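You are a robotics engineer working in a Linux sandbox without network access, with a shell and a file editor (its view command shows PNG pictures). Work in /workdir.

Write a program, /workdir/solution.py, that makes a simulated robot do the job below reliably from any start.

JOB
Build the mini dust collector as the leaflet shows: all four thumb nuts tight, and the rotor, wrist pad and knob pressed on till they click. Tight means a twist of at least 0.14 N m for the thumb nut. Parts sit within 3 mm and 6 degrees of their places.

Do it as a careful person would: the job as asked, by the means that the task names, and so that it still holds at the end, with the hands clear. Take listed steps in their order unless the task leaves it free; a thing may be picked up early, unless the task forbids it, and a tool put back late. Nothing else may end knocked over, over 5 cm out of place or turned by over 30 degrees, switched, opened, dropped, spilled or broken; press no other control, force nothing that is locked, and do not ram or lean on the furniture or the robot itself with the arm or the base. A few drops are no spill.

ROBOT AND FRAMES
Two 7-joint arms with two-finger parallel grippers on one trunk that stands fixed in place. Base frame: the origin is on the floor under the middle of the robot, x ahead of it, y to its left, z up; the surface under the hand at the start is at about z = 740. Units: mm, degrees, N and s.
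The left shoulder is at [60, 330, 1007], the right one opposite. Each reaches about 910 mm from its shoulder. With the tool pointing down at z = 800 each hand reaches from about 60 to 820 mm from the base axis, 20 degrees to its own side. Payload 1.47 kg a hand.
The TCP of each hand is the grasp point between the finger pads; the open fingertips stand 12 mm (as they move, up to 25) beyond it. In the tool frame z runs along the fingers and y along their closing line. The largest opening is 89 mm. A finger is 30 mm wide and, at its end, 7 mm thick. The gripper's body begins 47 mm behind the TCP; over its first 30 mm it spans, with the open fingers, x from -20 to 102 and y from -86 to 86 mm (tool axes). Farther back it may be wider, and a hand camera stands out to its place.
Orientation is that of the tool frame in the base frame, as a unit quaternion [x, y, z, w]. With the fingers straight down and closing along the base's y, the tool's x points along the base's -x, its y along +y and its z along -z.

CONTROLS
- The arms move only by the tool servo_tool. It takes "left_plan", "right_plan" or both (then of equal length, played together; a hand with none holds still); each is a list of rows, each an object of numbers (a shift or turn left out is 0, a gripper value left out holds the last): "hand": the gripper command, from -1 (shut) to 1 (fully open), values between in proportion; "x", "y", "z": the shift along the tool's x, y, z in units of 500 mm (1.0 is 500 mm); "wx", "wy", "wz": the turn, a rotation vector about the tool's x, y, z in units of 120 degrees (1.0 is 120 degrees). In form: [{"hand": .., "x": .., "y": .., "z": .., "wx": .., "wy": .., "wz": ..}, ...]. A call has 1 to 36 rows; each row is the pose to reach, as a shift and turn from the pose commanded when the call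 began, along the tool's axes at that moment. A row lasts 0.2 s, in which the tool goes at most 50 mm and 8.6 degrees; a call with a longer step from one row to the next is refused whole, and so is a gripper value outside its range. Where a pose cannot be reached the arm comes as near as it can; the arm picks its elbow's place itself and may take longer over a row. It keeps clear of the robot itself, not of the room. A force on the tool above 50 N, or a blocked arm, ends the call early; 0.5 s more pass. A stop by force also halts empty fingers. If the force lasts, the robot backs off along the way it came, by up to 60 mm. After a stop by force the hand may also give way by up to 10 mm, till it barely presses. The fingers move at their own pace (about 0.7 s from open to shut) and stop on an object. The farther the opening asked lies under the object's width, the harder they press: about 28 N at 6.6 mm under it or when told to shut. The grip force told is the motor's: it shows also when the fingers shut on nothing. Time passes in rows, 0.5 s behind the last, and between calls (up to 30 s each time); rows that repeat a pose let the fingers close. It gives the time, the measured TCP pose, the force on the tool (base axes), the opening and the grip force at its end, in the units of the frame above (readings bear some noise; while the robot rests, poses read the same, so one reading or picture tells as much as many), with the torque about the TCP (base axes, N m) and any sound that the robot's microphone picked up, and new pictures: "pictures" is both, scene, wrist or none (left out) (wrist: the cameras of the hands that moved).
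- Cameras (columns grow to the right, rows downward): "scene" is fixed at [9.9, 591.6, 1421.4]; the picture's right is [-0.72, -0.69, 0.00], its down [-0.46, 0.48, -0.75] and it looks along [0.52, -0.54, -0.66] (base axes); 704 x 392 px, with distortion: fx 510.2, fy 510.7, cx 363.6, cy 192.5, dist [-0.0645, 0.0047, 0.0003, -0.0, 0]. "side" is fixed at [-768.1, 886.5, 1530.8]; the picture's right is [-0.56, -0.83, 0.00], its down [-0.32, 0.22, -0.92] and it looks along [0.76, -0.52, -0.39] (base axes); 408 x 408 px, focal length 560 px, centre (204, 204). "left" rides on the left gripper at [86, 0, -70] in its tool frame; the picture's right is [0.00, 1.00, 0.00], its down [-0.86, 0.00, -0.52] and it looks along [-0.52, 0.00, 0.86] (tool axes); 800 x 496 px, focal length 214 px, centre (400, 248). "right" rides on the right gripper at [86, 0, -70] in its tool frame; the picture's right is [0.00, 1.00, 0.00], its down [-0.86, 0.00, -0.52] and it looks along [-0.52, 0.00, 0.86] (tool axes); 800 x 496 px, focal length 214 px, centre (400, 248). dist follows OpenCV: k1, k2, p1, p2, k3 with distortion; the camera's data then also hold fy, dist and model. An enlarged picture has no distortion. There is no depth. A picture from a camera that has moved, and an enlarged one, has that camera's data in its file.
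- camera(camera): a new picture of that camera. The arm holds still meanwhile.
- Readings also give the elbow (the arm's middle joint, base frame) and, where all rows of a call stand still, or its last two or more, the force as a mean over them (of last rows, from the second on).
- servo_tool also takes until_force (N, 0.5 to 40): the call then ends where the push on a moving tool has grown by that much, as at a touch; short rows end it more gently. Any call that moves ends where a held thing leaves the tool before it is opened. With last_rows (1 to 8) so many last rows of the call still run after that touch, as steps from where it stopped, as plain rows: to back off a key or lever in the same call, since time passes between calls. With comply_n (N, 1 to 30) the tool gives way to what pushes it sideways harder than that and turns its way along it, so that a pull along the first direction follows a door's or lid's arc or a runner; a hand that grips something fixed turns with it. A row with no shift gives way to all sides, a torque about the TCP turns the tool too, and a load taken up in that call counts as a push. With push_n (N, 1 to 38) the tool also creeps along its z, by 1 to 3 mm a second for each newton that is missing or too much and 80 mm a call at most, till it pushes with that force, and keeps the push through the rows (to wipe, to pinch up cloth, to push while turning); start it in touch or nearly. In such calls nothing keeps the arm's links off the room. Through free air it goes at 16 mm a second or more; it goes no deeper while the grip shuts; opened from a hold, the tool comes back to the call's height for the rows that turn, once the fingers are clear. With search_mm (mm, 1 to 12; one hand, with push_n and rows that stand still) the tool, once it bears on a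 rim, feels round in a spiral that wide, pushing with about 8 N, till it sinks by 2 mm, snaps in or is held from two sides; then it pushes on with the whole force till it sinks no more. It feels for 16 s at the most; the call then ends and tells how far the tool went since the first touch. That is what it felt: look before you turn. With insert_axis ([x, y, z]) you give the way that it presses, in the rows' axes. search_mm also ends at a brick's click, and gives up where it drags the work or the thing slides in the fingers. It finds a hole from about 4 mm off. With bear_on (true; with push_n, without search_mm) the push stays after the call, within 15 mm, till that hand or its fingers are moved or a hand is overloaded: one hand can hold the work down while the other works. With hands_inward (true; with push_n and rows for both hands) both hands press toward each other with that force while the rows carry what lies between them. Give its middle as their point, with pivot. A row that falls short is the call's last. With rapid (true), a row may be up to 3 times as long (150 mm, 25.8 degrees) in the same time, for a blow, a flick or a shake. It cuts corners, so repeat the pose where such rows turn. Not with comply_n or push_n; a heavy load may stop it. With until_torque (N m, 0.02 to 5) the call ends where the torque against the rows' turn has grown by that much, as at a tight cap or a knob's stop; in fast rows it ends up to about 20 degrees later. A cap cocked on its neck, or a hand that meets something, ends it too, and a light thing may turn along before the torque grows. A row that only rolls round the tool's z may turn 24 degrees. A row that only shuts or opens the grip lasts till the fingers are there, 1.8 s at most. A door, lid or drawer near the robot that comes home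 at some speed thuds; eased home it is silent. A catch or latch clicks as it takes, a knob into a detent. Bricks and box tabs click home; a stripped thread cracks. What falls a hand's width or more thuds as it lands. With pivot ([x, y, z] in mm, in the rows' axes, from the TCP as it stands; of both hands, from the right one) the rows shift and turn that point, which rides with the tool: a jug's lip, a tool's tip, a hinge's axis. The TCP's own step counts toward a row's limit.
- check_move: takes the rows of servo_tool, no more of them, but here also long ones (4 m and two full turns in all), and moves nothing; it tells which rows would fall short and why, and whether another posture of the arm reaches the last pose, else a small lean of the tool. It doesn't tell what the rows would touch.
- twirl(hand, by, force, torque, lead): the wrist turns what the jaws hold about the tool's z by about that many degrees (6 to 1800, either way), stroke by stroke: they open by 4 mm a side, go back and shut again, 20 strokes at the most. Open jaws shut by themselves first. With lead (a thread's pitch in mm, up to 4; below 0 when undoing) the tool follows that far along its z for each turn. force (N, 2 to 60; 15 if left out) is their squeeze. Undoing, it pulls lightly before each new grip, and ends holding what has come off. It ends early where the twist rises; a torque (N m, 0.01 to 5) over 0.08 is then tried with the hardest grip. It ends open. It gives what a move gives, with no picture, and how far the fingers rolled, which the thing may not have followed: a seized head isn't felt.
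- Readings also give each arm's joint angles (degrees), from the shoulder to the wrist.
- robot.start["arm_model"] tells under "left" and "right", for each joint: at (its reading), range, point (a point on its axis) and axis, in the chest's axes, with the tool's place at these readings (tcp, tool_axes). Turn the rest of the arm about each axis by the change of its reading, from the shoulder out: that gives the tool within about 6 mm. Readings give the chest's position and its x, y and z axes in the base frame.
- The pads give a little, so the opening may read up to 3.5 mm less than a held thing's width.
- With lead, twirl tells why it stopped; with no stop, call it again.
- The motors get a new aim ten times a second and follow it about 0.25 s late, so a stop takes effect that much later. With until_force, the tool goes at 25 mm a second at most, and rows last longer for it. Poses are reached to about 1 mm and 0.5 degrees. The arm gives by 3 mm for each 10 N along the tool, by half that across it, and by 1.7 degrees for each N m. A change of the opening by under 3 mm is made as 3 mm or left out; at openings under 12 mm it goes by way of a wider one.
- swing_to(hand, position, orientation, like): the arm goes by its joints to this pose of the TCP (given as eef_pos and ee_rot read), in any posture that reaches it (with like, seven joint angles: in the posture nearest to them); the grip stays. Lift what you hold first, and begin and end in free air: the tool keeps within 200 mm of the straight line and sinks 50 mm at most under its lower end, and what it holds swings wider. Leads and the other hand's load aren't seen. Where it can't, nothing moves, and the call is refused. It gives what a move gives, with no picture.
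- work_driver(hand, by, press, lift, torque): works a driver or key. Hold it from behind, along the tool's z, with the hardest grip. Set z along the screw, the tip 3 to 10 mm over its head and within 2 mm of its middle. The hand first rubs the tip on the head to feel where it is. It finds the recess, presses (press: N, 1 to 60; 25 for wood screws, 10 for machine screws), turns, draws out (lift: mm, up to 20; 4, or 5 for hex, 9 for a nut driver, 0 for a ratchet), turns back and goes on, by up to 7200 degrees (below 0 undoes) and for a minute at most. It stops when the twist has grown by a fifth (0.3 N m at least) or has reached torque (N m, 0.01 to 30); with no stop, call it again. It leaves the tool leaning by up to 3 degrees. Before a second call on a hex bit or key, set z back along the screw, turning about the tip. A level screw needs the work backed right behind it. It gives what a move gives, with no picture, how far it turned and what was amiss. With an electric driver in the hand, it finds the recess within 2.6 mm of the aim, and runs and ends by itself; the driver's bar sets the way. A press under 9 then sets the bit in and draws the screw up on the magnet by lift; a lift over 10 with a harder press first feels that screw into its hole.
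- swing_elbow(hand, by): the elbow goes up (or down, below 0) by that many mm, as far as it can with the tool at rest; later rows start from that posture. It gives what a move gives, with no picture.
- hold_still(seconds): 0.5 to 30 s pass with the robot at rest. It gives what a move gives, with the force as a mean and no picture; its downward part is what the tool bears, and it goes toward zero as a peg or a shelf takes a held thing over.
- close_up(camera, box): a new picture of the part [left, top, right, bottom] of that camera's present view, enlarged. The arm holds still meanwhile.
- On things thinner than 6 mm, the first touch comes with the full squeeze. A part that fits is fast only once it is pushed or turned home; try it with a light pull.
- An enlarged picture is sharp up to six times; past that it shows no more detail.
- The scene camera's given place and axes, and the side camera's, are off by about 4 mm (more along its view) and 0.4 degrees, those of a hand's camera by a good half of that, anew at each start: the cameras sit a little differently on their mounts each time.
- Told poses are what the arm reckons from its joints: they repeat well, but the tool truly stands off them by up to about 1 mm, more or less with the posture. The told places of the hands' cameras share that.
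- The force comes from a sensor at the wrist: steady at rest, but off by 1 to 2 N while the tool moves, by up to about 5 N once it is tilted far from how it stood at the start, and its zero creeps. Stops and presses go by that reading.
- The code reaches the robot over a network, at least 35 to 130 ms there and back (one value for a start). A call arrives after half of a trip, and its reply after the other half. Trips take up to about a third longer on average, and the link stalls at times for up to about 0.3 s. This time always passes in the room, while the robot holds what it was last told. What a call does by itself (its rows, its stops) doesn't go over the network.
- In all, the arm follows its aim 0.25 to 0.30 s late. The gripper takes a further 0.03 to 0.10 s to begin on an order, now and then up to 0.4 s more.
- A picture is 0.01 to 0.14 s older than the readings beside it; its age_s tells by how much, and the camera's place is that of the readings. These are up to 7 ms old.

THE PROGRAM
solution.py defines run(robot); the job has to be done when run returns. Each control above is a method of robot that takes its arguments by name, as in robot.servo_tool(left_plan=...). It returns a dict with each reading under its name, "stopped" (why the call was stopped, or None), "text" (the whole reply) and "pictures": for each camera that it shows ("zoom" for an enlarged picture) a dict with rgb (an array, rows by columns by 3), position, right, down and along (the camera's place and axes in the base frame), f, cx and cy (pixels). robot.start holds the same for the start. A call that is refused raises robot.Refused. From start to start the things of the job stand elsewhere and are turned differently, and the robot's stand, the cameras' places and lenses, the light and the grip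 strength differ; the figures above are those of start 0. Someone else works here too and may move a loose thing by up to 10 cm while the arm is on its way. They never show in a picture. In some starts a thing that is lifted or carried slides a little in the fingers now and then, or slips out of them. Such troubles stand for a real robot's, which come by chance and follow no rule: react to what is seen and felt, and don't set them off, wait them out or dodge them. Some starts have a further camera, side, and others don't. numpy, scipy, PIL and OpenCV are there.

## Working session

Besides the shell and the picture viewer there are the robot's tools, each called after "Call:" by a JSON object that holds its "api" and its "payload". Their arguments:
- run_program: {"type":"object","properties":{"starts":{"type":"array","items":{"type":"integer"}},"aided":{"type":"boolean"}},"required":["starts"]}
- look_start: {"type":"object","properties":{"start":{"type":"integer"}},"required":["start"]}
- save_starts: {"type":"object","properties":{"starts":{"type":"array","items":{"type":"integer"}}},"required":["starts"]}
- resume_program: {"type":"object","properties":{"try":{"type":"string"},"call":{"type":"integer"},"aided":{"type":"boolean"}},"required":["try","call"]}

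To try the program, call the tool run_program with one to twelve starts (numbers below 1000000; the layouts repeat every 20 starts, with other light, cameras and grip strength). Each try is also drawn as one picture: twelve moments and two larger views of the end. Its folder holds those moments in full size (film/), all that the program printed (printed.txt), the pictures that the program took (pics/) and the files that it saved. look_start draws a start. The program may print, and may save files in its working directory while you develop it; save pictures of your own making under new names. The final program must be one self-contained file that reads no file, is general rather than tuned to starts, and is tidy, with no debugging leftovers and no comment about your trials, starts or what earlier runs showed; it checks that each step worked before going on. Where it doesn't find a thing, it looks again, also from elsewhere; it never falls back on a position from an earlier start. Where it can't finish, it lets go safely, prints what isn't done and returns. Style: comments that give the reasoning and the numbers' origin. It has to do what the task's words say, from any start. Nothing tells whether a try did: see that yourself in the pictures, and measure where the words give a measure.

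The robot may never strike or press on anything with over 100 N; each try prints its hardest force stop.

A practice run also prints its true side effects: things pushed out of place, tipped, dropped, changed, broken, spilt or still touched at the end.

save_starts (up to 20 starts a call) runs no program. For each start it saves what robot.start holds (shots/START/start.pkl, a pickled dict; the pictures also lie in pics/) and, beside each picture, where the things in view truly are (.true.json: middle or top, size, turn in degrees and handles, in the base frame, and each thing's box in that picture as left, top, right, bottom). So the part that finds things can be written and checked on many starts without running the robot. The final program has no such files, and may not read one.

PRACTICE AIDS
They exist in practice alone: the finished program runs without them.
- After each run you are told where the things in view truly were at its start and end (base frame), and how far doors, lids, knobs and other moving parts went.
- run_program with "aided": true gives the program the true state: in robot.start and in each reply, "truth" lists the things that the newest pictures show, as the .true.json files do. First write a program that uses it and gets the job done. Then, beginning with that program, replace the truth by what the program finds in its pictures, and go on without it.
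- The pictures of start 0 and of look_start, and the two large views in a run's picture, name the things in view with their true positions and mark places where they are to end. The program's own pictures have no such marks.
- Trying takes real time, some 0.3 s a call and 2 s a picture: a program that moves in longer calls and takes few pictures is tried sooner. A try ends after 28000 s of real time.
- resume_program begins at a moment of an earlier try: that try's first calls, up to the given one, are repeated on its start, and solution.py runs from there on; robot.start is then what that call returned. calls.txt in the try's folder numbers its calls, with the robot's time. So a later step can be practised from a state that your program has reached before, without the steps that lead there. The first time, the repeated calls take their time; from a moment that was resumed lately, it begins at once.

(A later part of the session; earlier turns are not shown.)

```bash
cd /workdir && cat src/50_scene.py src/55_find.py src/60_motion.py
```

```text
# ---------------------------------------------------------------- what is on the table

TABLE = 740.0
# The map covers all that the arms can reach, and the leaflet, in cells of 1 mm.
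MAP_CORNER, MAP_SIZE = np.array([150, -850]), np.array([950, 1600])


class Thing:
    def __init__(self, kind, pose):
        self.kind, self.shape, self.pose = kind, SHAPES[kind], pose
        self.built_in = False

    @property
    def middle(self):
        return apply(self.pose, self.shape.middle)


def disc(radius):
    return cv2.getStructuringElement(cv2.MORPH_ELLIPSE, (2 * round(radius) + 1,) * 2)


def paint(image, points, value):
    """Fill the hull of some points on the map."""
    corners = np.round(np.asarray(points)[:, 1::-1] - MAP_CORNER[::-1]).astype(np.int32)
    cv2.fillConvexPoly(image, cv2.convexHull(corners), value)


class Relief:
    """A map of heights over the table, to keep the hands clear of things."""

    def __init__(self, mats, things):
        heights = np.uint8(mats * MAT_HEIGHT)
        bodies = [apply(thing.pose, body.points + body.rounding * np.sign(body.points - body.middle))
                  for thing in things for body in thing.shape.solids]
        for points in sorted(bodies, key=lambda p: p[:, 2].max()):
            paint(heights, points, int(np.clip(round(points[:, 2].max() - TABLE), 0, 255)))
        self.widened = {0: heights}

    def headroom(self, points, margin):
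        """How far the points stay above everything that lies within a margin of them sideways."""
        if margin not in self.widened:
            self.widened[margin] = cv2.dilate(self.widened[0], disc(margin))
        cells = np.clip(np.round(points[:, :2] - MAP_CORNER), 0, MAP_SIZE - 1).astype(int)
        return (points[:, 2] - TABLE - self.widened[margin][cells[:, 0], cells[:, 1]]).min()


class Scene:
    def __init__(self):
        self.things = []
        self.mats = np.zeros(MAP_SIZE, np.uint8)
        self.bare = np.zeros(MAP_SIZE, np.uint8)
        self.failed_lines = []

    def of_kind(self, kind):
        return [thing for thing in self.things if thing.kind == kind]

    def relief(self, without=None):
        return Relief(self.mats, [thing for thing in self.things if thing is not without])


# ---------------------------------------------------------------- finding things

# A tint is log(red / green) and log(blue / green), zero for grey. The table's wood, whose
# tint is known, tells each picture's colour cast and exposure.
WOOD_TINT = np.array([0.14, -0.235])
# Measured for each colour: its tint, the tint's scatter, and its log brightness beside the wood.
COLOURS = {
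    "paper": ((0.025, -0.04), 0.04, (-0.4, 1)), "lilac": ((0.015, 0.05), 0.03, (-0.6, 1)),
    "white": ((0, 0), 0.07, (0.1, 2)), "grey": ((0, 0.025), 0.045, (-1.1, 1)),
    "black": ((0.015, 0.07), 0.07, (-3, -0.65)), "mat": ((-0.14, 0.1), 0.045, (-1.5, 0.2)),
    "pink": ((0.29, 0.1), 0.06, (-1, 1)), "blue": ((-0.45, 0.38), 0.1, (-1, 1)),
    "teal": ((-0.8, 0.05), 0.13, (-2, 1)), "purple": ((0.28, 0.58), 0.1, (-2, 1)),
    "gold": ((0.22, -0.78), 0.09, (-2, 1)), "orange": ((0.44, -0.76), 0.1, (-2, 1)),
    "ivory": ((0.02, -0.02), 0.1, (-0.25, 2)), "copper": ((0.24, -0.175), 0.04, (-1, 0)),
    "wood": (WOOD_TINT, 0.03, (-0.25, 1)),
}


def band(xs, ys, z):
    return grid(np.arange(xs[0], xs[1] + 1, 2), np.arange(ys[0], ys[1] + 1, 2), [z])


def spot(radius, z):
    return np.vstack([circle(r, z) for r in np.linspace(radius / 3, radius, 4)])


# How things look from above: the turns that differ, then patches that have a colour and
# patches beside the thing that lack it. The leaflet faces the robot.
LOOKS = {
    "leaflet": (range(-135, -44, 3), [("paper", band(204 * BOTH, (6, 50), 0))],
                [("paper", band(204 * BOTH, (-24, -4), 0)), ("paper", band((214, 240), (0, 16), 0)),
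                 ("paper", band((-240, -214), (0, 16), 0))]),
    "cover": (range(0, 360, 6), [("pink", band(66 * BOTH, (-88, -40), 71)),
                                 ("pink", rectangle(63 * BOTH, FAN_Y + 63 * BOTH, 71))], []),
    "frame": (range(0, 90, 6), [("orange", spot(7, 16)),
                                ("black", rectangle(46 * BOTH, 46 * BOTH, 20))], []),
    "filter": (range(0, 180, 5), [("blue", band(4 * BOTH, 54 * BOTH, 13)),
                                  ("blue", rectangle(54 * BOTH, 54 * BOTH, 13))], []),
    "pad": (range(0, 180, 6), [("purple", band(40 * BOTH, 14 * BOTH, 12))],
            [("purple", rectangle(48 * BOTH, 21 * BOTH, 12))]),
    "base": (range(0, 180, 5), [("lilac", band(68 * BOTH, 90 * BOTH, 8))],
             [("lilac", rectangle(77 * BOTH, 100 * BOTH, 8))]),
    "grille": (range(0, 90, 6), [("grey", band(54 * BOTH, 54 * BOTH, 3))],
               [("grey", rectangle(62 * BOTH, 62 * BOTH, 3))]),
    "rotor": ([0], [("white", spot(36, 14)), ("white", spot(14, 28))], [("white", circle(48, 14))]),
    "nut": ([0], [("gold", spot(9, 9))], [("gold", circle(20, 9))]),
    "damper": ([0], [("teal", spot(7, 6))], [("teal", circle(15, 6))]),
    "knob": ([0], [("ivory", circle(10, 16)), ("copper", spot(5, 16))], [("ivory", circle(22, 16))]),
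}
# The turn after which a part looks the same; 0 for the round ones.
SYMMETRY = {"leaflet": 360, "cover": 360, "frame": 90, "filter": 180, "pad": 180, "base": 360,
            "grille": 180, "rotor": 0, "nut": 0, "damper": 0, "knob": 0}
SMALL = ("damper", "nut", "knob")


def doubtful_yaws(kind):
    """Turns to try. The colours of the base and the grille don't tell which way these face."""
    doubt = {"base": (0, 180), "grille": (0, 90)}.get(kind, (0,))
    return np.add.outer(doubt, steps(6, 3)).ravel() if SYMMETRY[kind] else (0,)


class Survey:
    """Wide pictures from several places, laid over each other on a map with cells of 2 mm."""

    def __init__(self, views):
        self.views = views
        self.tints = [self.tints_of(view) for view in views]

    @staticmethod
    def tints_of(view):
        logs = np.log(cv2.GaussianBlur(np.float32(view.rgb), (0, 0), 0.7) + 4)
        tints = logs @ np.float32([[1, -1, 0], [0, -1, 1], [1 / 3] * 3]).T
        table = grid(np.arange(430, 760, 10), view.pose[1, 3] + steps(380, 10), [TABLE])
        seen = sample(tints, view.project(table))[view.shows(table)]
        wood = seen[(seen[:, 0] > 0) & (seen[:, 1] < -0.12)]
        if len(wood) < 20:
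            return tints - np.float32([0, 0, np.median(tints[..., 2])])
        return tints - np.float32(np.median(wood, axis=0) - [*WOOD_TINT, 0])

    def likeness(self, colour, height, known):
        """How much the pictures agree that each cell, at a height, has a colour."""
        tint, scatter, (dark, light) = COLOURS[colour]
        tint = np.float32(tint)
        total = weights = 0
        for view, tints in zip(self.views, self.tints):
            # Gleam and blur make a colour paler.
            strength = np.clip(tints[..., :2] @ tint / max(tint @ tint, 1e-6), 0.65, 1.3)
            off = ((tints[..., :2] - strength[..., None] * tint) ** 2).sum(2) / scatter ** 2
            off += ((tints[..., 2] - np.clip(tints[..., 2], dark, light)) / 0.3) ** 2
            like = np.exp(-off) * view.uncovered([(thing.shape, thing.pose) for thing in known])
            weight = view.mapped(view.uncovered(view.blockers[:1]), height) * view.nearness
            total, weights = total + weight * view.mapped(like, height), weights + weight
        return total / (weights + 0.1)

    def guesses(self, kind, known, floor, count):
        """The likeliest poses of a kind of thing that stands on a floor, with their merits."""
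        yaws, having, lacking = LOOKS[kind]
        # Many things have grey on them; a strong colour is found only on its kind and the leaflet.
        if norm(COLOURS[having[0][0]][0]) > 0.1:
            known = [thing for thing in known if thing.kind in (kind, "leaflet")]
        layers = {(colour, points[0, 2]) for colour, points in having + lacking}
        maps = {(colour, z): self.likeness(colour, floor + z, known) for colour, z in layers}

        def share(colour, points, yaw):
            cells = np.round(apply(turn(z=yaw), points[:, :3])[:, :2] / 2).astype(int)
            half = np.abs(cells).max()
            kernel = np.zeros((2 * half + 1,) * 2, np.float32)
            np.add.at(kernel, tuple((cells + half).T), 1 / len(cells))
            return cv2.filter2D(maps[colour, points[0, 2]], -1, kernel, borderType=cv2.BORDER_CONSTANT)

        merits, best_yaws = 0, 0
        for yaw in yaws:
            # Only the first colour is a must: the others may be lost in a gleam.
            merit = np.prod([share(*having[0], yaw)]
                            + [0.25 + 0.75 * share(*patch, yaw) for patch in having[1:]]
                            + [1 - share(*patch, yaw) for patch in lacking], axis=0)
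            merits, best_yaws = np.maximum(merit, merits), np.where(merit > merits, yaw, best_yaws)
        found = []
        for _ in range(count):
            cell = np.unravel_index(merits.argmax(), merits.shape)
            place = MAP_CORNER + 2 * np.array(cell)
            found.append((float(merits[cell]), shift(*place, floor) @ turn(z=best_yaws[cell])))
            cv2.circle(merits, (int(cell[1]), int(cell[0])), 15 if kind in SMALL else 40, 0, -1)
        return [(merit, pose) for merit, pose in found if merit > 0.04]

    def views_of(self, shape, pose, known):
        """The three pictures that show most of a thing."""
        middle = apply(pose, shape.middle)
        for view in self.views:
            view.mind(known, middle, shape.radius)
        return sorted(self.views, key=lambda v: -len(v.edges(shape, pose)[0]) * v.scale(middle))[:3]

    def find(self, kind, known, count=1, floors=(TABLE + MAT_HEIGHT / 2,)):
        """Things of a kind beside the known ones, the likeliest first."""
        shape, found = SHAPES[kind], []
        guesses = [guess for floor in floors for guess in self.guesses(kind, known, floor, count + 2)]
        guesses.sort(key=lambda guess: -guess[0])
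        reach = 4 if kind in SMALL else 12
        for rank, (merit, pose) in enumerate(guesses[:count + 3]):
            if rank >= count and merit < 0.4 * guesses[count - 1][0]:
                break
            views = self.views_of(shape, pose, known)
            moves = grid(steps(reach, 2), steps(reach, 2), steps(3, 3))
            score, pose = search_pose(shape, pose, views, moves, 3, doubtful_yaws(kind))
            if kind not in SMALL:
                pose, _ = fit_pose(shape, pose, views, [5, 5, 2, 1, 1, 3], 5)
            found.append((merit * score, Thing(kind, pose)))
        things = []
        for merit, thing in sorted(found, key=lambda entry: -entry[0]):
            thing.merit = merit
            if all(norm(thing.middle - other.middle) > 10 for other in things):
                things.append(thing)
        return things

    def patches(self, colour, height, least):
        """The map's points in each patch of a colour that is larger than some area."""
        shown = np.uint8(cv2.blur(self.likeness(colour, height, []), (3, 3)) > 0.5)
        opened = cv2.morphologyEx(shown, cv2.MORPH_OPEN, disc(np.sqrt(least) / 20))
        count, labels, stats, _ = cv2.connectedComponentsWithStats(opened)
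        return [MAP_CORNER + 2 * np.argwhere(labels == label) for label in range(1, count)
                if 4 * stats[label, cv2.CC_STAT_AREA] > least]

    def map_ground(self, scene):
        for points in self.patches("mat", TABLE + MAT_HEIGHT, 1200):
            paint(scene.mats, points, 1)
        # Blur takes the colour off a mat's outer 3 mm.
        scene.mats = cv2.dilate(scene.mats, np.ones((7, 7)))
        for points in self.patches("wood", TABLE, 40000):
            scene.bare[tuple((points - MAP_CORNER).T)] = 1
        scene.bare = cv2.dilate(scene.bare, np.ones((2, 2)))


def leanings(kind, pose):
    """The ways that a loose part may lie: flat, tipped over a mat's edge, or fallen over."""
    shape = SHAPES[kind]
    turns = [np.eye(4)]
    if kind in SMALL:
        for tilt, count in ((18, 8), (36, 12), (90, 20), (180, 1)):
            turns += [turn(z=360 * k / count) @ turn(y=tilt) for k in range(count)]
    else:
        tips = {"pad": steps(18, 9)}.get(kind, [0])
        turns = [turn(z=yaw) @ turn(x=tip) for yaw in doubtful_yaws(kind) for tip in tips]
    middle = shift(*apply(pose, shape.middle)) @ turn(z=yaw_of(pose))
    return [middle @ each @ shift(*-shape.middle) for each in turns]


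def locate(kind, pose, views):
    """A loose part's pose from close pictures, within 12 mm of a guess, and the share borne out."""
    shape = SHAPES[kind]
    slack = [3, 3, 3, 15, 15, 15] if kind in SMALL else [3, 3, 3, 6, 6, 4]
    near = grid(*[steps(4, 2)] * 3)
    best = (pose, 0.0)
    for reach in (0, 12):
        _, pose = search_pose(shape, pose, views, grid(*[steps(reach, 3)] * 3), 3)
        tries = sorted((search_pose(shape, guess, views, near, 2) for guess in leanings(kind, pose)),
                       key=lambda found: -found[0])
        for _, guess in tries[:3]:
            rough, _ = fit_pose(shape, guess, views, slack, 2 if kind in SMALL else 5)
            best = max(best, fit_pose(shape, rough, views, slack, 1), key=lambda fit: fit[1])
        if best[1] > 0.65:
            break
    # Most parts lie flat, so that is believed unless a tilt fits clearly better.
    flat = shift(*apply(best[0], shape.middle)) @ turn(z=yaw_of(best[0])) @ shift(*-shape.middle)
    flat = fit_pose(shape, flat, views, [2, 2, 2, 0.01, 0.01, 2])
    return flat if flat[1] > best[1] - 0.04 else best


# ---------------------------------------------------------------- moving among the things

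# Someone may have moved a loose thing, so an empty hand stays above the tallest (the cover,
# 80 mm). A load stays just above the lower ones (the rotor, 34 mm): it has less far to fall.
EMPTY_HEIGHT, CARRY_HEIGHT = TABLE + 88, TABLE + 38


def raised(pose, by):
    return shift(z=by) @ pose


def upright(pose):
    """A strongly pitched hand is straightened to travel, which keeps the wrist from flipping."""
    return pose if tilt_of(pose) > 150 else down(pose[:3, 3], yaw_of(pose))


def travel(scene, arm, goal, gap=None):
    """Take a hand to a pose in free air, by the lowest of a few ways round the things."""
    relief, start = scene.relief(arm.load), arm.aim
    points = arm.surface(arm.gap)
    if gap is not None:
        points = np.vstack([points, hand_shape(round(gap)).surface])
    first, last = upright(start), upright(goal)
    halfway = (start[:3, 3] + goal[:3, 3]) / 2
    best = (np.inf, None)
    for spot in (None, start[:3, 3], goal[:3, 3], halfway - [120, 0, 0], halfway - [240, 0, 0]):
        turning = [] if spot is None else [shift(*spot - p[:3, 3]) @ p for p in (first, last)]
        poses = [start]
        for stop in (first, *turning, last, goal):
            if not np.allclose(stop, poses[-1]):
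                poses += arm.path(stop, 22, poses[-1] if len(poses) > 1 else None)
        heights = []
        for pose in poses:
            placed = apply(pose, points)
            spare = min(relief.headroom(placed, 14) - 8,
                        placed[:, 2].min() - (CARRY_HEIGHT if arm.load else EMPTY_HEIGHT))
            heights.append(pose[2, 3] - (spare if arm.load else min(spare, 0)))
        # The arm cuts corners, so it rises a step early and sinks a step late.
        heights = [max(heights[max(i - 1, 0):i + 2]) for i in range(len(poses))]
        poses = [raised(pose, z - pose[2, 3]) for pose, z in zip(poses, heights)]
        span, _, roll = np.array([arm.posture(pose) for pose in poses]).T
        beyond = max(0, span.max() - ARM_SPAN, ARM_FOLD - span.min(), abs(roll).max() - WIDEST_ROLL)
        cost = max(heights) + len(poses) + 30 * beyond
        if cost < best[0]:
            best = (cost, poses)
    rows = [start]
    for pose in (*best[1], goal):
        for row in between(rows[-1], pose, 25):
            # An empty hand may take two short steps in one row.
            joined = inv(rows[-2]) @ row if len(rows) > 1 and not arm.load else None
            if joined is not None and norm(joined[:3, 3]) < 48 and norm(rotvec(joined)) < 8 and \
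                    unit((row - rows[-1])[:3, 3]) @ unit((rows[-1] - rows[-2])[:3, 3]) > 0.9:
                rows.pop()
            rows.append(row)
    arm.follow(rows[1:] + [goal], gap)


def viewpoints(scene, arm, point, radius):
    """Two poses side by side whose camera sees round a point past the fingers, and their cost."""
    relief, points = scene.relief(), arm.surface(WIDEST)
    distance = max(175, 2.1 * radius)
    choices = []
    for yaw, (slant, pitch) in itertools.product(range(0, 360, 20),
                                                 ((18, 0), (30, -10), (45, -22), (5, 20))):
        eye = distance * np.array([-np.sin(np.radians(slant)), 0, np.cos(np.radians(slant))])
        poses = [down(apply(shift(*point) @ turn(z=yaw), eye + [0, side * 0.33 * distance, 0]), yaw, pitch)
                 @ shift(*-TOLD_MOUNT[:3, 3]) for side in BOTH]
        cost = sum(map(arm.strain, poses)) + abs(pitch) / 6
        if np.isfinite(cost):
            choices.append((cost + abs(arm.roll(poses[0]) - arm.roll(arm.aim)) / 200, poses))
    for cost, poses in sorted(choices, key=lambda choice: choice[0]):
        if all(relief.headroom(apply(pose, points), 14) > 8 for pose in poses):
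            return cost, sorted(poses, key=lambda pose: norm((pose - arm.aim)[:3, 3]))
    return np.inf, []
```

```bash
cd /workdir && cat src/70_plan.py src/dev_log.py src/ex3.py src/ex4.py; cat tools/t4.py tools/t2.py tools/build.sh
```

```text
# ---------------------------------------------------------------- the steps, and how to hold each part

class Step:
    """A part goes onto a host, a part that is there before it.

    seat is the place of its foot in the host's axes. Counted up from the seat, mouth is the
    height at which it would land if it missed, and it has gone on once it is below inside.
    pitch is the most that the hand may lean on it.
    """

    def __init__(self, name, kind, host, seat, mouth, inside, pitch):
        self.name, self.kind, self.host, self.seat = name, kind, host, shift(*seat)
        self.mouth, self.inside, self.pitch = mouth, inside, pitch
        self.seats = [self.seat @ turn(z=yaw) for yaw in range(0, 360, SYMMETRY[kind] or 15)]
        # A damper is let go halfway down its stud, clear of the base's lips, and slides home.
        self.release = 20 if kind == "damper" else 0


STEPS = [
    *[Step(f"damper {n}", "damper", "base", (*stud, 12), 42, 28, 45) for n, stud in enumerate(STUDS, 1)],
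    Step("fan frame", "frame", "base", (0, FAN_Y, 24), 30, 3, 16),
    *[Step(f"thumb nut {n}", "nut", "base", (*stud, 44), 10, 8, 0) for n, stud in enumerate(STUDS, 1)],
    Step("rotor", "rotor", "frame", (0, 0, 4), 16, 9, 0),
    Step("cover", "cover", "base", (0, 0, 8), 8, 3, 8),
    Step("filter", "filter", "cover", (0, FAN_Y, 55), 16, 3, 16),
    Step("grille", "grille", "cover", (0, FAN_Y, 68), 3, 1.5, 16),
    Step("knob", "knob", "cover", (48, -64, 71), 9, 6, 0),
    Step("wrist pad", "pad", "cover", (-18, -64, 71), 7, 5, 0),
]


def all_round(width):
    return [(yaw, width) for yaw in range(0, 180, 15)]


# For each part: the point between the pads, how far the fingertips reach past it, and the
# closing lines (as turns from the part's y) with the part's width along each.
GRIPS = {
    "base": ((0, -58.8, 17), 5, [(90, 67)]),
    "damper": ((0, 0, 6), 4, all_round(16)),
    "frame": ((0, 0, 10), 5, all_round(25)),
    "nut": ((0, 0, 10), 6, all_round(22)),
    "rotor": ((0, 0, 22), 5.5, all_round(34)),
    "cover": ((0, -63.75, 64), 7, [(0, 57.5)]),
    "filter": ((0, 0, 8.5), 4.5, [(90, 12)]),
    "grille": ((0, 0, 10), 5, [(90, 12), (0, 28)]),
    "knob": ((0, 0, 8), 5, all_round(24)),
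    "pad": ((0, 0, 8), 5, [(0, 30), (90, 84)]),
}


class Grasp:
    """A way to hold a part; tool is the hand's pose in the part's axes."""

    def __init__(self, point, overlap, yaw, width, pitch, offset):
        self.point, self.width, self.pitch, self.offset = point, width, pitch, offset
        self.tool = down(point, yaw, pitch) @ shift(-offset, 0, overlap - fingertip(width))
        self.cost = abs(pitch) / 25 + abs(offset) / 7 + max(0, 5 - overlap) / 2 + width / 30

    def suits(self, pitch):
        return abs(self.pitch) <= pitch and (pitch > 0 or self.offset == 0)


@lru_cache(maxsize=None)
def grasps_of(kind):
    point, overlap, lines = GRIPS[kind]
    if kind in (*SMALL, "pad"):
        # A fallen part is taken aslant, with a corner of the pads.
        ways = itertools.product((overlap, 3), steps(75, 15), (0, 5, -5, 9, -9, 11, -11))
    else:
        # The fingers' lower corner must stay off the part's own spokes, blades or plate.
        ways = [(overlap - 15 * abs(np.sin(np.radians(pitch))), pitch, 0) for pitch in steps(24, 8)]
    return [Grasp(point, depth, yaw + half, width, pitch, offset) for depth, pitch, offset in ways
            for yaw, width in lines for half in (0, 180)]


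@lru_cache(maxsize=None)
def hand_surface(*gaps):
    return np.vstack([WRIST.surface] + [hand_shape(round(min(gap, WIDEST))).surface for gap in gaps])


def room(relief, tool, width):
    """How far the fingers can open at a pose, and a cost that grows as the room gets tight."""
    for cost, spare, margin in ((0, 14, 6), (0.5, 12, 2), (1.5, 7, 1)):
        if relief.headroom(apply(tool, hand_surface(width, width + spare)), margin) > 0.7:
            return cost, min(width + spare, WIDEST)
    return np.inf, min(width + 7, WIDEST)


class Pick:
    """A grasp on a part where it lies; pose is the part's pose that the grasp is laid on."""

    def __init__(self, arm, thing, pose, grasp, opening, cost):
        self.arm, self.thing, self.pose, self.grasp = arm, thing, pose, grasp
        self.tool, self.opening, self.cost = pose @ grasp.tool, opening, cost


def picks(scene, arms, thing):
    """All the ways to pick a thing up, the best first."""
    relief, poses, found = scene.relief(thing), [thing.pose], []
    if not SYMMETRY[thing.kind]:
        # Of a round part's equal poses, take the one whose y is level.
        poses = [shift(*thing.pose[:3, 3]) @ turn(z=bearing(thing.pose[:3, 2])) @ turn(y=tilt_of(thing.pose))]
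    if thing.kind == "damper":
        poses.append(poses[0] @ about(thing.shape.middle, turn(y=180)))
    for pose, grasp in itertools.product(poses, grasps_of(thing.kind)):
        tool = pose @ grasp.tool
        lean, slant = np.degrees(np.arcsin(abs(tool[2, 1]) * 0.999)), 180 - tilt_of(tool)
        tips = apply(tool, grid(15 * BOTH, grasp.width / 2 * BOTH, [fingertip(grasp.width)]))
        if lean > 24 or slant > 62 or relief.headroom(tips, 0) < 0:
            continue
        strains = [arm.strain(tool) for arm in arms]
        tight, opening = room(relief, tool, grasp.width) if min(strains) < np.inf else (np.inf, 0)
        cost = grasp.cost + tight + lean / 15 + slant / 40
        cost += sum(abs(tool[:3, 1] @ line) > 0.9 for line in scene.failed_lines)
        found += [Pick(arm, thing, pose, grasp, opening, cost + strain)
                  for arm, strain in zip(arms, strains) if cost + strain < np.inf]
    return sorted(found, key=lambda pick: pick.cost)


def best_seat(scene, relief, arm, step, grasp):
    """The cost and the turn with which an arm best sets a part in, if it holds it so."""
    host, best = scene.of_kind(step.host)[0].pose, (np.inf, None)
    for seat in step.seats:
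        tool = raised(host @ seat @ grasp.tool, step.release)
        # A nut is set on with the wrist wound back, ready for its first stroke.
        cost = arm.strain(tool) + abs(arm.roll(tool) - STROKE_END * (step.kind == "nut")) / 200
        if cost < best[0]:
            cost += room(relief, tool, grasp.width)[0]
        if cost < best[0]:
            best = (cost, seat)
    return best


def plan_fitting(scene, step, choices, pitch):
    """The best pick after which a part can go straight into its place, and its seat; or None."""
    relief, best = scene.relief(choices[0].thing), (np.inf, None)
    for pick in [pick for pick in choices if pick.grasp.suits(pitch)][:150]:
        if pick.cost < best[0]:
            cost, seat = best_seat(scene, relief, pick.arm, step, pick.grasp)
            if pick.cost + cost < best[0]:
                best = (pick.cost + cost, (pick, seat))
    return best[1]


def free_spots(scene, thing, arms):
    """Flat free places for a thing that all these arms reach with ease, the nearest first."""
    taken = np.zeros(MAP_SIZE, np.uint8)
    for other in scene.things:
        if other is not thing:
            paint(taken, apply(other.pose, other.shape.corners), 1)
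    # A part that is gripped from outside needs room for the open fingers.
    radius = thing.shape.radius
    roomy = cv2.distanceTransform(1 - taken, cv2.DIST_L2, 5) > max(radius + 12, 44)
    spots = []
    for ground, height in ((scene.bare, TABLE), (scene.mats, TABLE + MAT_HEIGHT)):
        flat = cv2.distanceTransform(ground, cv2.DIST_L2, 5) > radius + 14
        spots += [np.append(MAP_CORNER + 20 * cell, height)
                  for cell in np.argwhere((flat & roomy)[::20, ::20])]
    spots = [spot for spot in spots if all(320 < norm((spot - arm.shoulder)[:2]) < 675 for arm in arms)]
    return sorted(spots, key=lambda spot: norm(spot - thing.middle))


def best_rest(relief, arm, thing, tool, width, stances, spots):
    """The cost and the hand's pose for putting a thing down; tool is the hand in its axes."""
    best = (np.inf, None)
    for (cost, stance), spot, yaw in itertools.product(stances, spots, range(0, 360, 20)):
        cost += norm(spot - thing.middle) / 400
        if cost >= best[0]:
            continue
        pose = shift(*spot) @ turn(z=yaw) @ stance @ shift(*-thing.shape.middle)
        hand = raised(pose, spot[2] - apply(pose, thing.shape.surface)[:, 2].min()) @ tool
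        cost += arm.strain(hand) + abs(arm.roll(hand)) / 300
        if cost < best[0]:
            # A hand that leans far may have to let go a little above the ground.
            fall = max(0, 1 - relief.headroom(apply(hand, hand_surface(width, width + 12)), 6))
            if fall < 4 and cost + fall / 2 < best[0]:
                best = (cost + fall / 2, raised(hand, fall))
    return best


def stances_of(thing):
    """Ways to put a thing down, with their costs: upright, or so nearly that it rocks upright."""
    tilts = {"damper": steps(30, 15), "nut": steps(10, 10), "knob": steps(30, 15)}.get(thing.kind, [0])
    return [(abs(tilt) / 15, tilt) for tilt in sorted(tilts, key=abs)]


def plan_shifting(scene, choices, takers):
    """The best pick and resting pose to stand a part where one of the takers gets a plain grip."""
    thing = choices[0].thing
    relief, best, tried = scene.relief(thing), (np.inf, None), set()
    spots = {arm: free_spots(scene, thing, [arm] if arm in takers else [arm, takers[0]])
             for arm in {pick.arm for pick in choices}}
    # From upside down it takes two goes: onto its side, then upright.
    tilts = stances_of(thing) + [(4, 90), (4, -90)] * int(tilt_of(thing.pose) > 135)
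    for pick in choices:
        grasp = pick.grasp
        alike = (pick.arm, grasp.pitch, grasp.offset, grasp.cost)
        if pick.cost >= best[0] or alike in tried:
            continue
        tried.add(alike)
        stances = [(cost, turn(*tilt * grasp.tool[:3, 1])) for cost, tilt in tilts]
        few = spots[pick.arm][:60:5]
        cost, rest = best_rest(relief, pick.arm, thing, grasp.tool, grasp.width, stances, few)
        if pick.cost + cost < best[0]:
            best = (pick.cost + cost, (pick, rest))
    return best[1]


def plan_pull(scene, arms):
    """How to slide the base so that its studs are in reach, if possible of the arm beside the nuts."""
    base, nuts = scene.of_kind("base")[0], scene.of_kind("nut")
    beside = min(arms, key=lambda arm: sum(norm(nut.middle - arm.shoulder) for nut in nuts))
    table = np.zeros(MAP_SIZE, np.uint8)
    paint(table, MAP_CORNER + np.argwhere(scene.bare), 1)
    inland = cv2.distanceTransform(table, cv2.DIST_L2, 5)
    relief, rim = scene.relief(base), apply(base.pose, rectangle(70 * BOTH, 92.5 * BOTH, 3)[:, :3])
    studs = apply(base.pose, np.column_stack([STUDS, [75] * 4]))
    best = (np.inf, np.zeros(3))
    for heading in steps(40, 5):
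        for length in range(0, 170, 10):
            way = apply(turn(z=heading), (-length, 0, 0))
            cells = tuple(np.int32((rim + way)[:, :2] - MAP_CORNER).T)
            if length and (relief.headroom(rim + way, 6) < 0 or inland[cells].min() < 15):
                break
            strains = {arm: np.array([arm.strain(down(stud, arm.outward(stud) + 180)) for stud in studs + way])
                       for arm in arms}
            cost = length / 100 + np.minimum(np.min([strain + 2 * (arm is not beside)
                                                     for arm, strain in strains.items()], axis=0), 50).sum()
            if cost < best[0]:
                best = (cost, way)
    return best[1]


# ================================================================ practice only
import pickle, time, traceback
np.set_printoptions(precision=2, suppress=True, linewidth=200)
NAME={'base':'collector base','cover':'collector cover','frame':'fan frame','grille':'grille','filter':'pleated filter','rotor':'fan rotor','knob':'speed knob','nut':'thumb nut','damper':'rubber damper','pad':'wrist pad'}
_LOG=[None]
def say(*a):
    if _LOG[0] is None: _LOG[0]=open('log.txt','w')
    print(*a,file=_LOG[0],flush=True)
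class Spy:
    def __init__(s,robot):
        s._r=robot; s.start=robot.start; s._f=open('calls.pkl','wb'); s._n=0; s._keep('start',{},robot.start); s.truth=robot.start.get('truth')
    def _keep(s,name,kw,r):
        if isinstance(r,dict):
            r=dict(r); r['pictures']={c:{k:v for k,v in p.items() if k!='rgb'}|{'sum':int(np.asarray(p['rgb']).sum(dtype=np.int64))} for c,p in r.get('pictures',{}).items()}
        pickle.dump((name,kw,r),s._f); s._f.flush()
    def __getattr__(s,name):
        f=getattr(s._r,name)
        if name=='Refused': return f
        def g(**kw):
            s._n+=1
            try: r=f(**kw)
            except s._r.Refused as e:
                s._keep(name,kw,str(e)); say(f'#{s._n}',name,'REFUSED',e); raise
            s._keep(name,kw,r)
            if r.get('truth'): s.truth=r['truth']
            h=kw.get('hand') or ('left' if 'left_plan' in kw else 'right' if 'right_plan' in kw else None)
            if name=='hold_still': h=getattr(s,'_h','left')
            if h and name!='check_move':
                s.__dict__['_h']=h
                extra=[l for l in r['text'].split('\n') if l and not l.startswith(('left_','right_','time_s','chest','left joints','right joints','stopped'))]
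                rows=kw.get(h+'_plan',[{}]); R=np.eye(4);R[:3,:3]=Rotation.from_quat(r[h+'_ee_rot']).as_matrix()
                say(f'#{s._n} {r["time_s"]}s {h[0]}',name if name!='servo_tool' else f'n{len(rows)}'+(f' g{(rows[-1]["hand"]+1)*44.4:.0f}' if 'hand' in rows[-1] else ''),
                    *[f'{k}={v}' for k,v in kw.items() if not k.endswith('_plan') and k!='hand'],'p',r[h+'_eef_pos'],f'y{yaw_of(R):.1f} t{180-tilt_of(R):.1f} q{r[h+"_joint angles"][6]:.0f}','F',r[h+'_contact_force'],'T',r[h+'_ft_torque'],'gap',r[h+'_finger_gap'],r[h+'_grip_force'],*(['STOP',r['stopped'].split('; the commanded')[0].replace('stopped in ','').replace('the force on the tool changed by as much as was asked','touch')] if r['stopped'] else []),*extra)
            else: say(f'#{s._n}',name,*kw.values() if name!='check_move' else [r['text']])
            return r
        return g
    _h='left'
def true_poses(truth):
    T={}
    for k,n in NAME.items():
        T[k]=[shift(*t['centre'][:2],t['foot_top_z'][0])@turn(z=t['yaw']) for t in truth if t['name']==n and not t['tilt']]
    return T
_main=globals().get('run')
def run(robot):
    t0=time.time()
    try: (globals().get('explore') or _main)(Spy(robot))
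    except Exception: say(traceback.format_exc()); print(traceback.format_exc()[-600:])
    say('real time',round(time.time()-t0),'cpu',round(time.process_time()))
def lift(a,z):
    p=a.aim.copy(); p[2,3]=z; a.move(p)
def travel(a,goal,z=860,gap=None):
    if a.aim[2,3]<z: lift(a,z)
    g=goal.copy(); g[2,3]=max(z,g[2,3]); a.move(g,gap=gap)
    if g[2,3]>goal[2,3]: a.move(goal)
def pair(a,kind,P,yaw,h,rad,d=50,slack=(3,3,2,1,1,2),z=860):
    sh=SHAPES[kind]; c=apply(P,sh.middle); vs=[]
    for s in(-1,1):
        g=down((*c[:2],c[2]+h),yaw)@shift(-30,s*d,0)
        travel(a,g,z,WIDEST) if s<0 else a.move(g)
        vs.append(a.look(c,rad))
    big=sh.radius>42
    sc,Q=search_pose(sh,P,vs,grid(steps(4.5,1.5),steps(4.5,1.5),[0]),1.5,steps(3,1.5) if big else(0,))
    Q,s=fit_pose(sh,Q,vs,slack); say('FIT',kind,Q[:3,3],'vs truth',Q[:3,3]-P[:3,3],round(yaw_of(Q),2),round(tilt_of(Q),2),round(sc,2),round(s,2))
    return Q
def held(a,kind,G,rad):
    sh=SHAPES[kind]; P=a.pose@G; v=a.look(apply(P,sh.middle),rad); P=v.tool@G
    Q,s=fit_pose(sh,P,[v],(1,1,.7,1,1,1)); H=inv(v.tool)@Q
    say('HELD',kind,H[:3,3],'change',H[:3,3]-G[:3,3],rotvec(inv(G)@H),round(s,2)); return H
def touch(a,dz,f,step=2):
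    return a.play(a.path(shift(z=-dz)@a.aim,step),until_force=f)
def settle(a,goal):
    for k in range(3):
        e=(a.pose-goal)[:3,3]
        if norm(e[:2])<0.35: break
        a.aim=a.pose; a.play([shift(z=2)@goal,goal,goal])
    a.aim=a.pose; say('settled',(a.pose-goal)[:3,3])
def pick(a,kind,P,yaw,tip,w,shut=0,z=860,xy=(0,0),rad=None):
    g=down(apply(P,(*xy,tip+fingertip(w))),yaw); travel(a,shift(z=20)@g,z,w+12); a.aim=a.pose; a.play(a.path(g,4)+[g],until_force=5)
    a.grip(shut); H=inv(a.pose)@P; lift(a,z); H=held(a,kind,H,SHAPES[kind].radius*1.3); return H
def bring(a,H,S,z=860):
    g=S@inv(H); g=down(g[:3,3],yaw_of(g)); g=shift(*(S[:3,3]-(g@H)[:3,3]))@g; travel(a,g,z); settle(a,g)
def check(a,kind,S,B):
    sh=SHAPES[kind];v=a.look(apply(S,sh.middle),sh.radius*1.4)
    sc,Q=search_pose(sh,S,[v],grid([0],[0],steps(8,.5)),.5); Q,s=fit_pose(sh,Q,[v],(.2,.2,3,.5,.5,1)); say('CHECK',kind,apply(inv(B),Q[:3,3]),round(s,2)); return apply(inv(B),Q[:3,3])[2]
def near(y,want,per): return y+round((want-y)/per)*per
def explore(robot):
    T=true_poses(robot.start['truth']); L=Link(robot); a=Arm(L,'left'); b=Arm(L,'right')
    b.move(down((300,-450,1000),-90)); say('cal',b.calibrate())
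    a.move(down((420,200,900),90)); say('cal',a.calibrate())
    B=level(pair(a,'base',T['base'][0],40,110,110,70)); by=yaw_of(B); y=by+180
    for i,D in enumerate(T['damper']):
        D=level(pair(a,'damper',D,90,70,30)); H=pick(a,'damper',D,135,2,16,13,830); H[1,3]=0; H[:3,:3]=turn(y=180)[:3,:3]
        S=B@shift(*STUDS[i],STUD_TOP+4)@turn(z=180); bring(a,H,S,840)
        touch(a,50,8,2); a.grip(26); lift(a,830); check(a,'damper',B@shift(*STUDS[i],12),B)
    P=level(pair(a,'frame',T['frame'][0],90,80,70)); g=near(yaw_of(P),90,90); P=P@turn(z=g-yaw_of(P)); H=pick(a,'frame',P,g,5,24)
    bring(a,H,B@shift(0,22,STUD_TOP+4)@turn(z=180),850); touch(a,40,5,2); a.grip(36); lift(a,850); check(a,'frame',B@shift(0,22,24),B)
    for i,N in enumerate(T['nut']):
        N=level(pair(a,'nut',N,90,70,30)); H=pick(a,'nut',N,135,5,22,0,830); H[:3,:3]=turn(y=180)[:3,:3]
        S=B@shift(*STUDS[i],STUD_TOP+4)@turn(z=180); bring(a,H,S,840); touch(a,12,3,1); say('nut foot',apply(inv(B)@a.pose@H,(0,0,0)))
        if i==0:
            r=L.call('twirl',hand='left',by=1800,lead=1,torque=0.2); a.aim=a.pose; check(a,'nut',B@shift(*STUDS[i],46),B)
            r=L.call('twirl',hand='left',by=1800,lead=1,torque=0.2); a.aim=a.pose; check(a,'nut',B@shift(*STUDS[i],46),B)
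        else:
            a.grip(32); home=down(a.aim[:3,3],a.outward(a.aim[:3,3])+180+120); a.move(home)
            for k in range(16):
                a.grip(0)
                st=a.play([a.aim@turn(z=t) for t in np.arange(1,11)*23.9],until_torque=0.07)
                if st: break
                a.grip(32); a.play([a.aim@turn(z=-t) for t in np.arange(1,11)*23.9]); home=shift(z=-0.66)@home; a.play([home])
                if k%4==0: check(a,'nut',B@shift(*STUDS[i],46),B)
            L.call('hold_still',seconds=1); a.grip(32); L.call('hold_still',seconds=1); check(a,'nut',B@shift(*STUDS[i],46),B); a.move(home); a.grip(0); L.call('hold_still',seconds=1)
            for k in range(10):
                a.play([a.aim@turn(z=t) for t in (3,6,9,9,9,9)],**({'push_n':10} if i>1 else {}))
                if abs(a.read('ft_torque')[2])>(0.25 if i<3 else 0.6): break
            a.grip(32)
        lift(a,860); B2=level(pair(a,'base',B,40,110,110,70)); B=B2
    P=level(pair(a,'rotor',T['rotor'][0],90,80,60)); H=pick(a,'rotor',P,90,16.5,34); H[:3,:3]=turn(y=180)[:3,:3]
    bring(a,H,B@shift(0,22,48)@turn(z=180),860)
    def press(a,H,B):
        for f in (3,8,8,8,8):
            touch(a,25,f,1); say('foot',apply(inv(B)@a.pose@H,(0,0,0)))
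        for f in (20,30,38):
            a.play([a.aim]*10,push_n=f); say('foot',apply(inv(B)@a.pose@H,(0,0,0)))
    press(a,H,B); a.grip(46); lift(a,850); check(a,'rotor',B@shift(0,22,28),B)
    travel(a,down((400,400,900),90))
    C=level(pair(b,'cover',T['cover'][0],-40,150,130,70,z=930)); g=near(yaw_of(C),-90,180); H=pick(b,'cover',C,g,57,57.5,0,930,(0,-63.75))
    bring(b,H,B@shift(0,0,65),930); touch(b,30,6,4); touch(b,35,6,2); say('foot',apply(inv(B)@b.pose@H,(0,0,0))); b.grip(70); lift(b,900)
    C=level(pair(b,'cover',B@shift(z=8),-40,150,130,70,z=900))
    for n,tip,w,zz in(('filter',4,12,75),('grille',5,12,75)):
        P=level(pair(b,n,T[n][0],-70,100,85,z=900)); g=near(yaw_of(P)+90,0,180); P=P@turn(z=g-90-yaw_of(P)); H=pick(b,n,P,g,tip,w,0,880)
        bring(b,H,C@shift(0,22,zz),880); touch(b,25,5,1); say('foot',apply(inv(C)@b.pose@H,(0,0,0))); b.grip(24); lift(b,900); check(b,n,C@shift(0,22,60 if n=='filter' else 68),C)
    travel(b,down((300,-450,950),-90))
    for n,tip,w,xy in(('knob',3,24,(48,-64)),('pad',3,30,(-18,-64))):
        P=level(pair(a,n,T[n][0],90,80,60,z=880)); g=near(yaw_of(P),90,180) if n=='pad' else 170; P=P@turn(z=g-yaw_of(P)); H=pick(a,n,P,g,tip,w,0,880)
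        bring(a,H,C@shift(*xy,84)@turn(z=180),880); a.look(apply(C,(*xy,80)),40); press(a,H,C); a.grip(w+12); lift(a,880); check(a,n,C@shift(*xy,72),C)
def truth_scene(truth):
    sc=Scene()
    for k,n in NAME.items():
        for t in truth:
            if t['name']==n: sc.things.append(Thing(k,shift(*t['centre'])@turn(z=t['yaw'])@shift(*-SHAPES[k].middle)))
    return sc
def explore(robot):
    sc=truth_scene(robot.start['truth']); L=Link(robot); a=Arm(L,'left'); b=Arm(L,'right')
    c=sc.of_kind('base')[0].middle
    for y in(-60,60): sc.things.append(Thing('leaflet',shift(c[0]+110,c[1]+y,740)@turn(z=-90)))
    def park(m):
        p=(330,m.sign*450,1000); return down(p,m.outward(p)-m.sign*60)
    for m in(a,b): travel(sc,m,park(m)); say('cal',m.calibrate())
    for m in(a,b):
        for x,y in((540,450),(540,250),(520,50)):
            p=(x,m.sign*y-60,1030); travel(sc,m,down(p,-m.sign*90),WIDEST); say('SURVEY'); m.look()
        ts=[t for t in sc.things if t.kind!='leaflet' and (t.kind in('base','cover','filter','grille'))==(m is b)]
        while ts:
            t=min(ts,key=lambda t:norm(t.middle-m.aim[:3,3])); ts.remove(t); r=max(65,t.shape.radius+20)
            cost,ps=viewpoints(sc,m,t.middle,r)
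            for p in ps: travel(sc,m,p); say('SCAN',t.kind,*t.middle,round(cost,2)); m.look(t.middle,r)
        travel(sc,m,park(m))
from data import *
from fake import Fake
for s in map(int,sys.argv[1:]) if sys.argv[1:] else STARTS:
    sc=saved_scene(s);sc.things=[Thing(*t) for t in pickle.load(open(f'/workdir/pics/fine{s}.pkl','rb'))];L=Link(Fake(s%20));arms=[Arm(L,h) for h in('left','right')];t0=time.time()
    w=plan_pull(sc,arms);b=sc.of_kind('base')[0];o=[f'pull{w[:2].round()}'+(picks(sc,arms,b)[0].arm.side[0] if w.any() else '')];b.pose=shift(*w)@b.pose
    d=lambda p:f"{p.arm.side[0]}{p.cost:.1f}"+(f"p{p.grasp.pitch:.0f}o{p.grasp.offset}" if p.grasp.pitch or p.grasp.offset else '')
    for st in STEPS:
        th=[t for t in sc.of_kind(st.kind) if not t.built_in][0];r=st.kind[:2]+(f'({tilt_of(th.pose):.0f})' if tilt_of(th.pose)>8 else '')+':'
        for i in range(3):
            ch=picks(sc,arms,th)
            if not ch: r+='NOPICK';break
            pl=plan_fitting(sc,st,ch,st.pitch)
            if pl: r+=d(pl[0]);break
            plain=min(grasps_of(st.kind),key=lambda g:g.cost);tk=[a for a in arms if best_seat(sc,sc.relief(th),a,st,plain)[0]<np.inf]
            pl=tk and plan_shifting(sc,ch,tk)
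            if not pl: r+='NOSHIFT'+str(len(tk));break
            r+=d(pl[0])+'>';P=pl[1]@inv(pl[0].grasp.tool);c=apply(P,th.shape.middle);th.pose=shift(*c[:2],740+6*sc.mats[tuple(np.int32(c[:2]-MAP_CORNER))].item())@turn(z=yaw_of(P))
        th.pose=sc.of_kind(st.host)[0].pose@st.seat;th.built_in=True;o.append(r)
    print(s,f'{time.time()-t0:.0f}s',*o)
from data import *
def scene_of(S,log=None):
    sv=Survey(S);sc=Scene()
    for k in LOOKS:
        n=4 if k in('nut','damper') else 1;f=sv.find(k,sc.things,n);sc.things+=f[:n]
        if log is not None: log[k]=f
    sv.map_ground(sc);return sc
if __name__=='__main__':
  ims=[]
  for s in map(int,sys.argv[1:]) if sys.argv[1:] else STARTS:
    S,T=load(s);t0=time.time();log={};sc=scene_of(S,log);o=[]
    for k,f in log.items():
        n=4 if k in('nut','damper') else 1;ts=[t for t in T if t['kind']==k]
        e=max([min([norm(x.middle-t['centre']) for x in f[:n]]+[999]) for t in ts]+[0])
        y=abs((yaw_of(f[0].pose)-ts[0]['yaw']+SYMMETRY[k]/2)%SYMMETRY[k]-SYMMETRY[k]/2) if ts and f and SYMMETRY[k] else 0
        o.append(f"{k[:3]} {f[n-1].merit*100 if len(f)>=n else 0:.0f}/{f[n].merit*100 if len(f)>n else 0:.0f} e{e:.0f}"+(f' Y{y:.0f}' if y>2 else ''))
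    print(s,f'{time.time()-t0:.0f}s','|'.join(o))
    pickle.dump(([(t.kind,t.pose) for t in sc.things],np.packbits(sc.mats),np.packbits(sc.bare)),open(f'/workdir/pics/scene{s}.pkl','wb'))
    W=[v.mapped(v.uncovered(v.blockers[:1]),746)*v.nearness**4 for v in S];im=np.uint8(sum(w[...,None]*v.mapped(v.rgb[...,::-1],746) for w,v in zip(W,S))/(sum(W)+1e-9)[...,None]).copy()
    cv2.drawContours(im,cv2.findContours(np.uint8(sc.mats[::2,::2]),0,2)[0],-1,(0,255,255));cv2.drawContours(im,cv2.findContours(np.uint8(sc.bare[::2,::2]),1,2)[0],-1,(255,0,0))
    for t in sc.things: cv2.polylines(im,[cv2.convexHull(np.int32((apply(t.pose,t.shape.corners)[:,1::-1]-MAP_CORNER[::-1])/2+.5))],True,(0,0,255))
    ims.append(cv2.resize(im[470:40:-1,700:50:-1],None,fx=.62,fy=.62,interpolation=cv2.INTER_AREA))
  tile(ims,4)
#!/bin/sh
# build.sh [extra files appended for practice]
cd /workdir; cat src/[0-9]*.py "$@" > solution.py; cat src/[0-9]*.py > tools/sol.py
```

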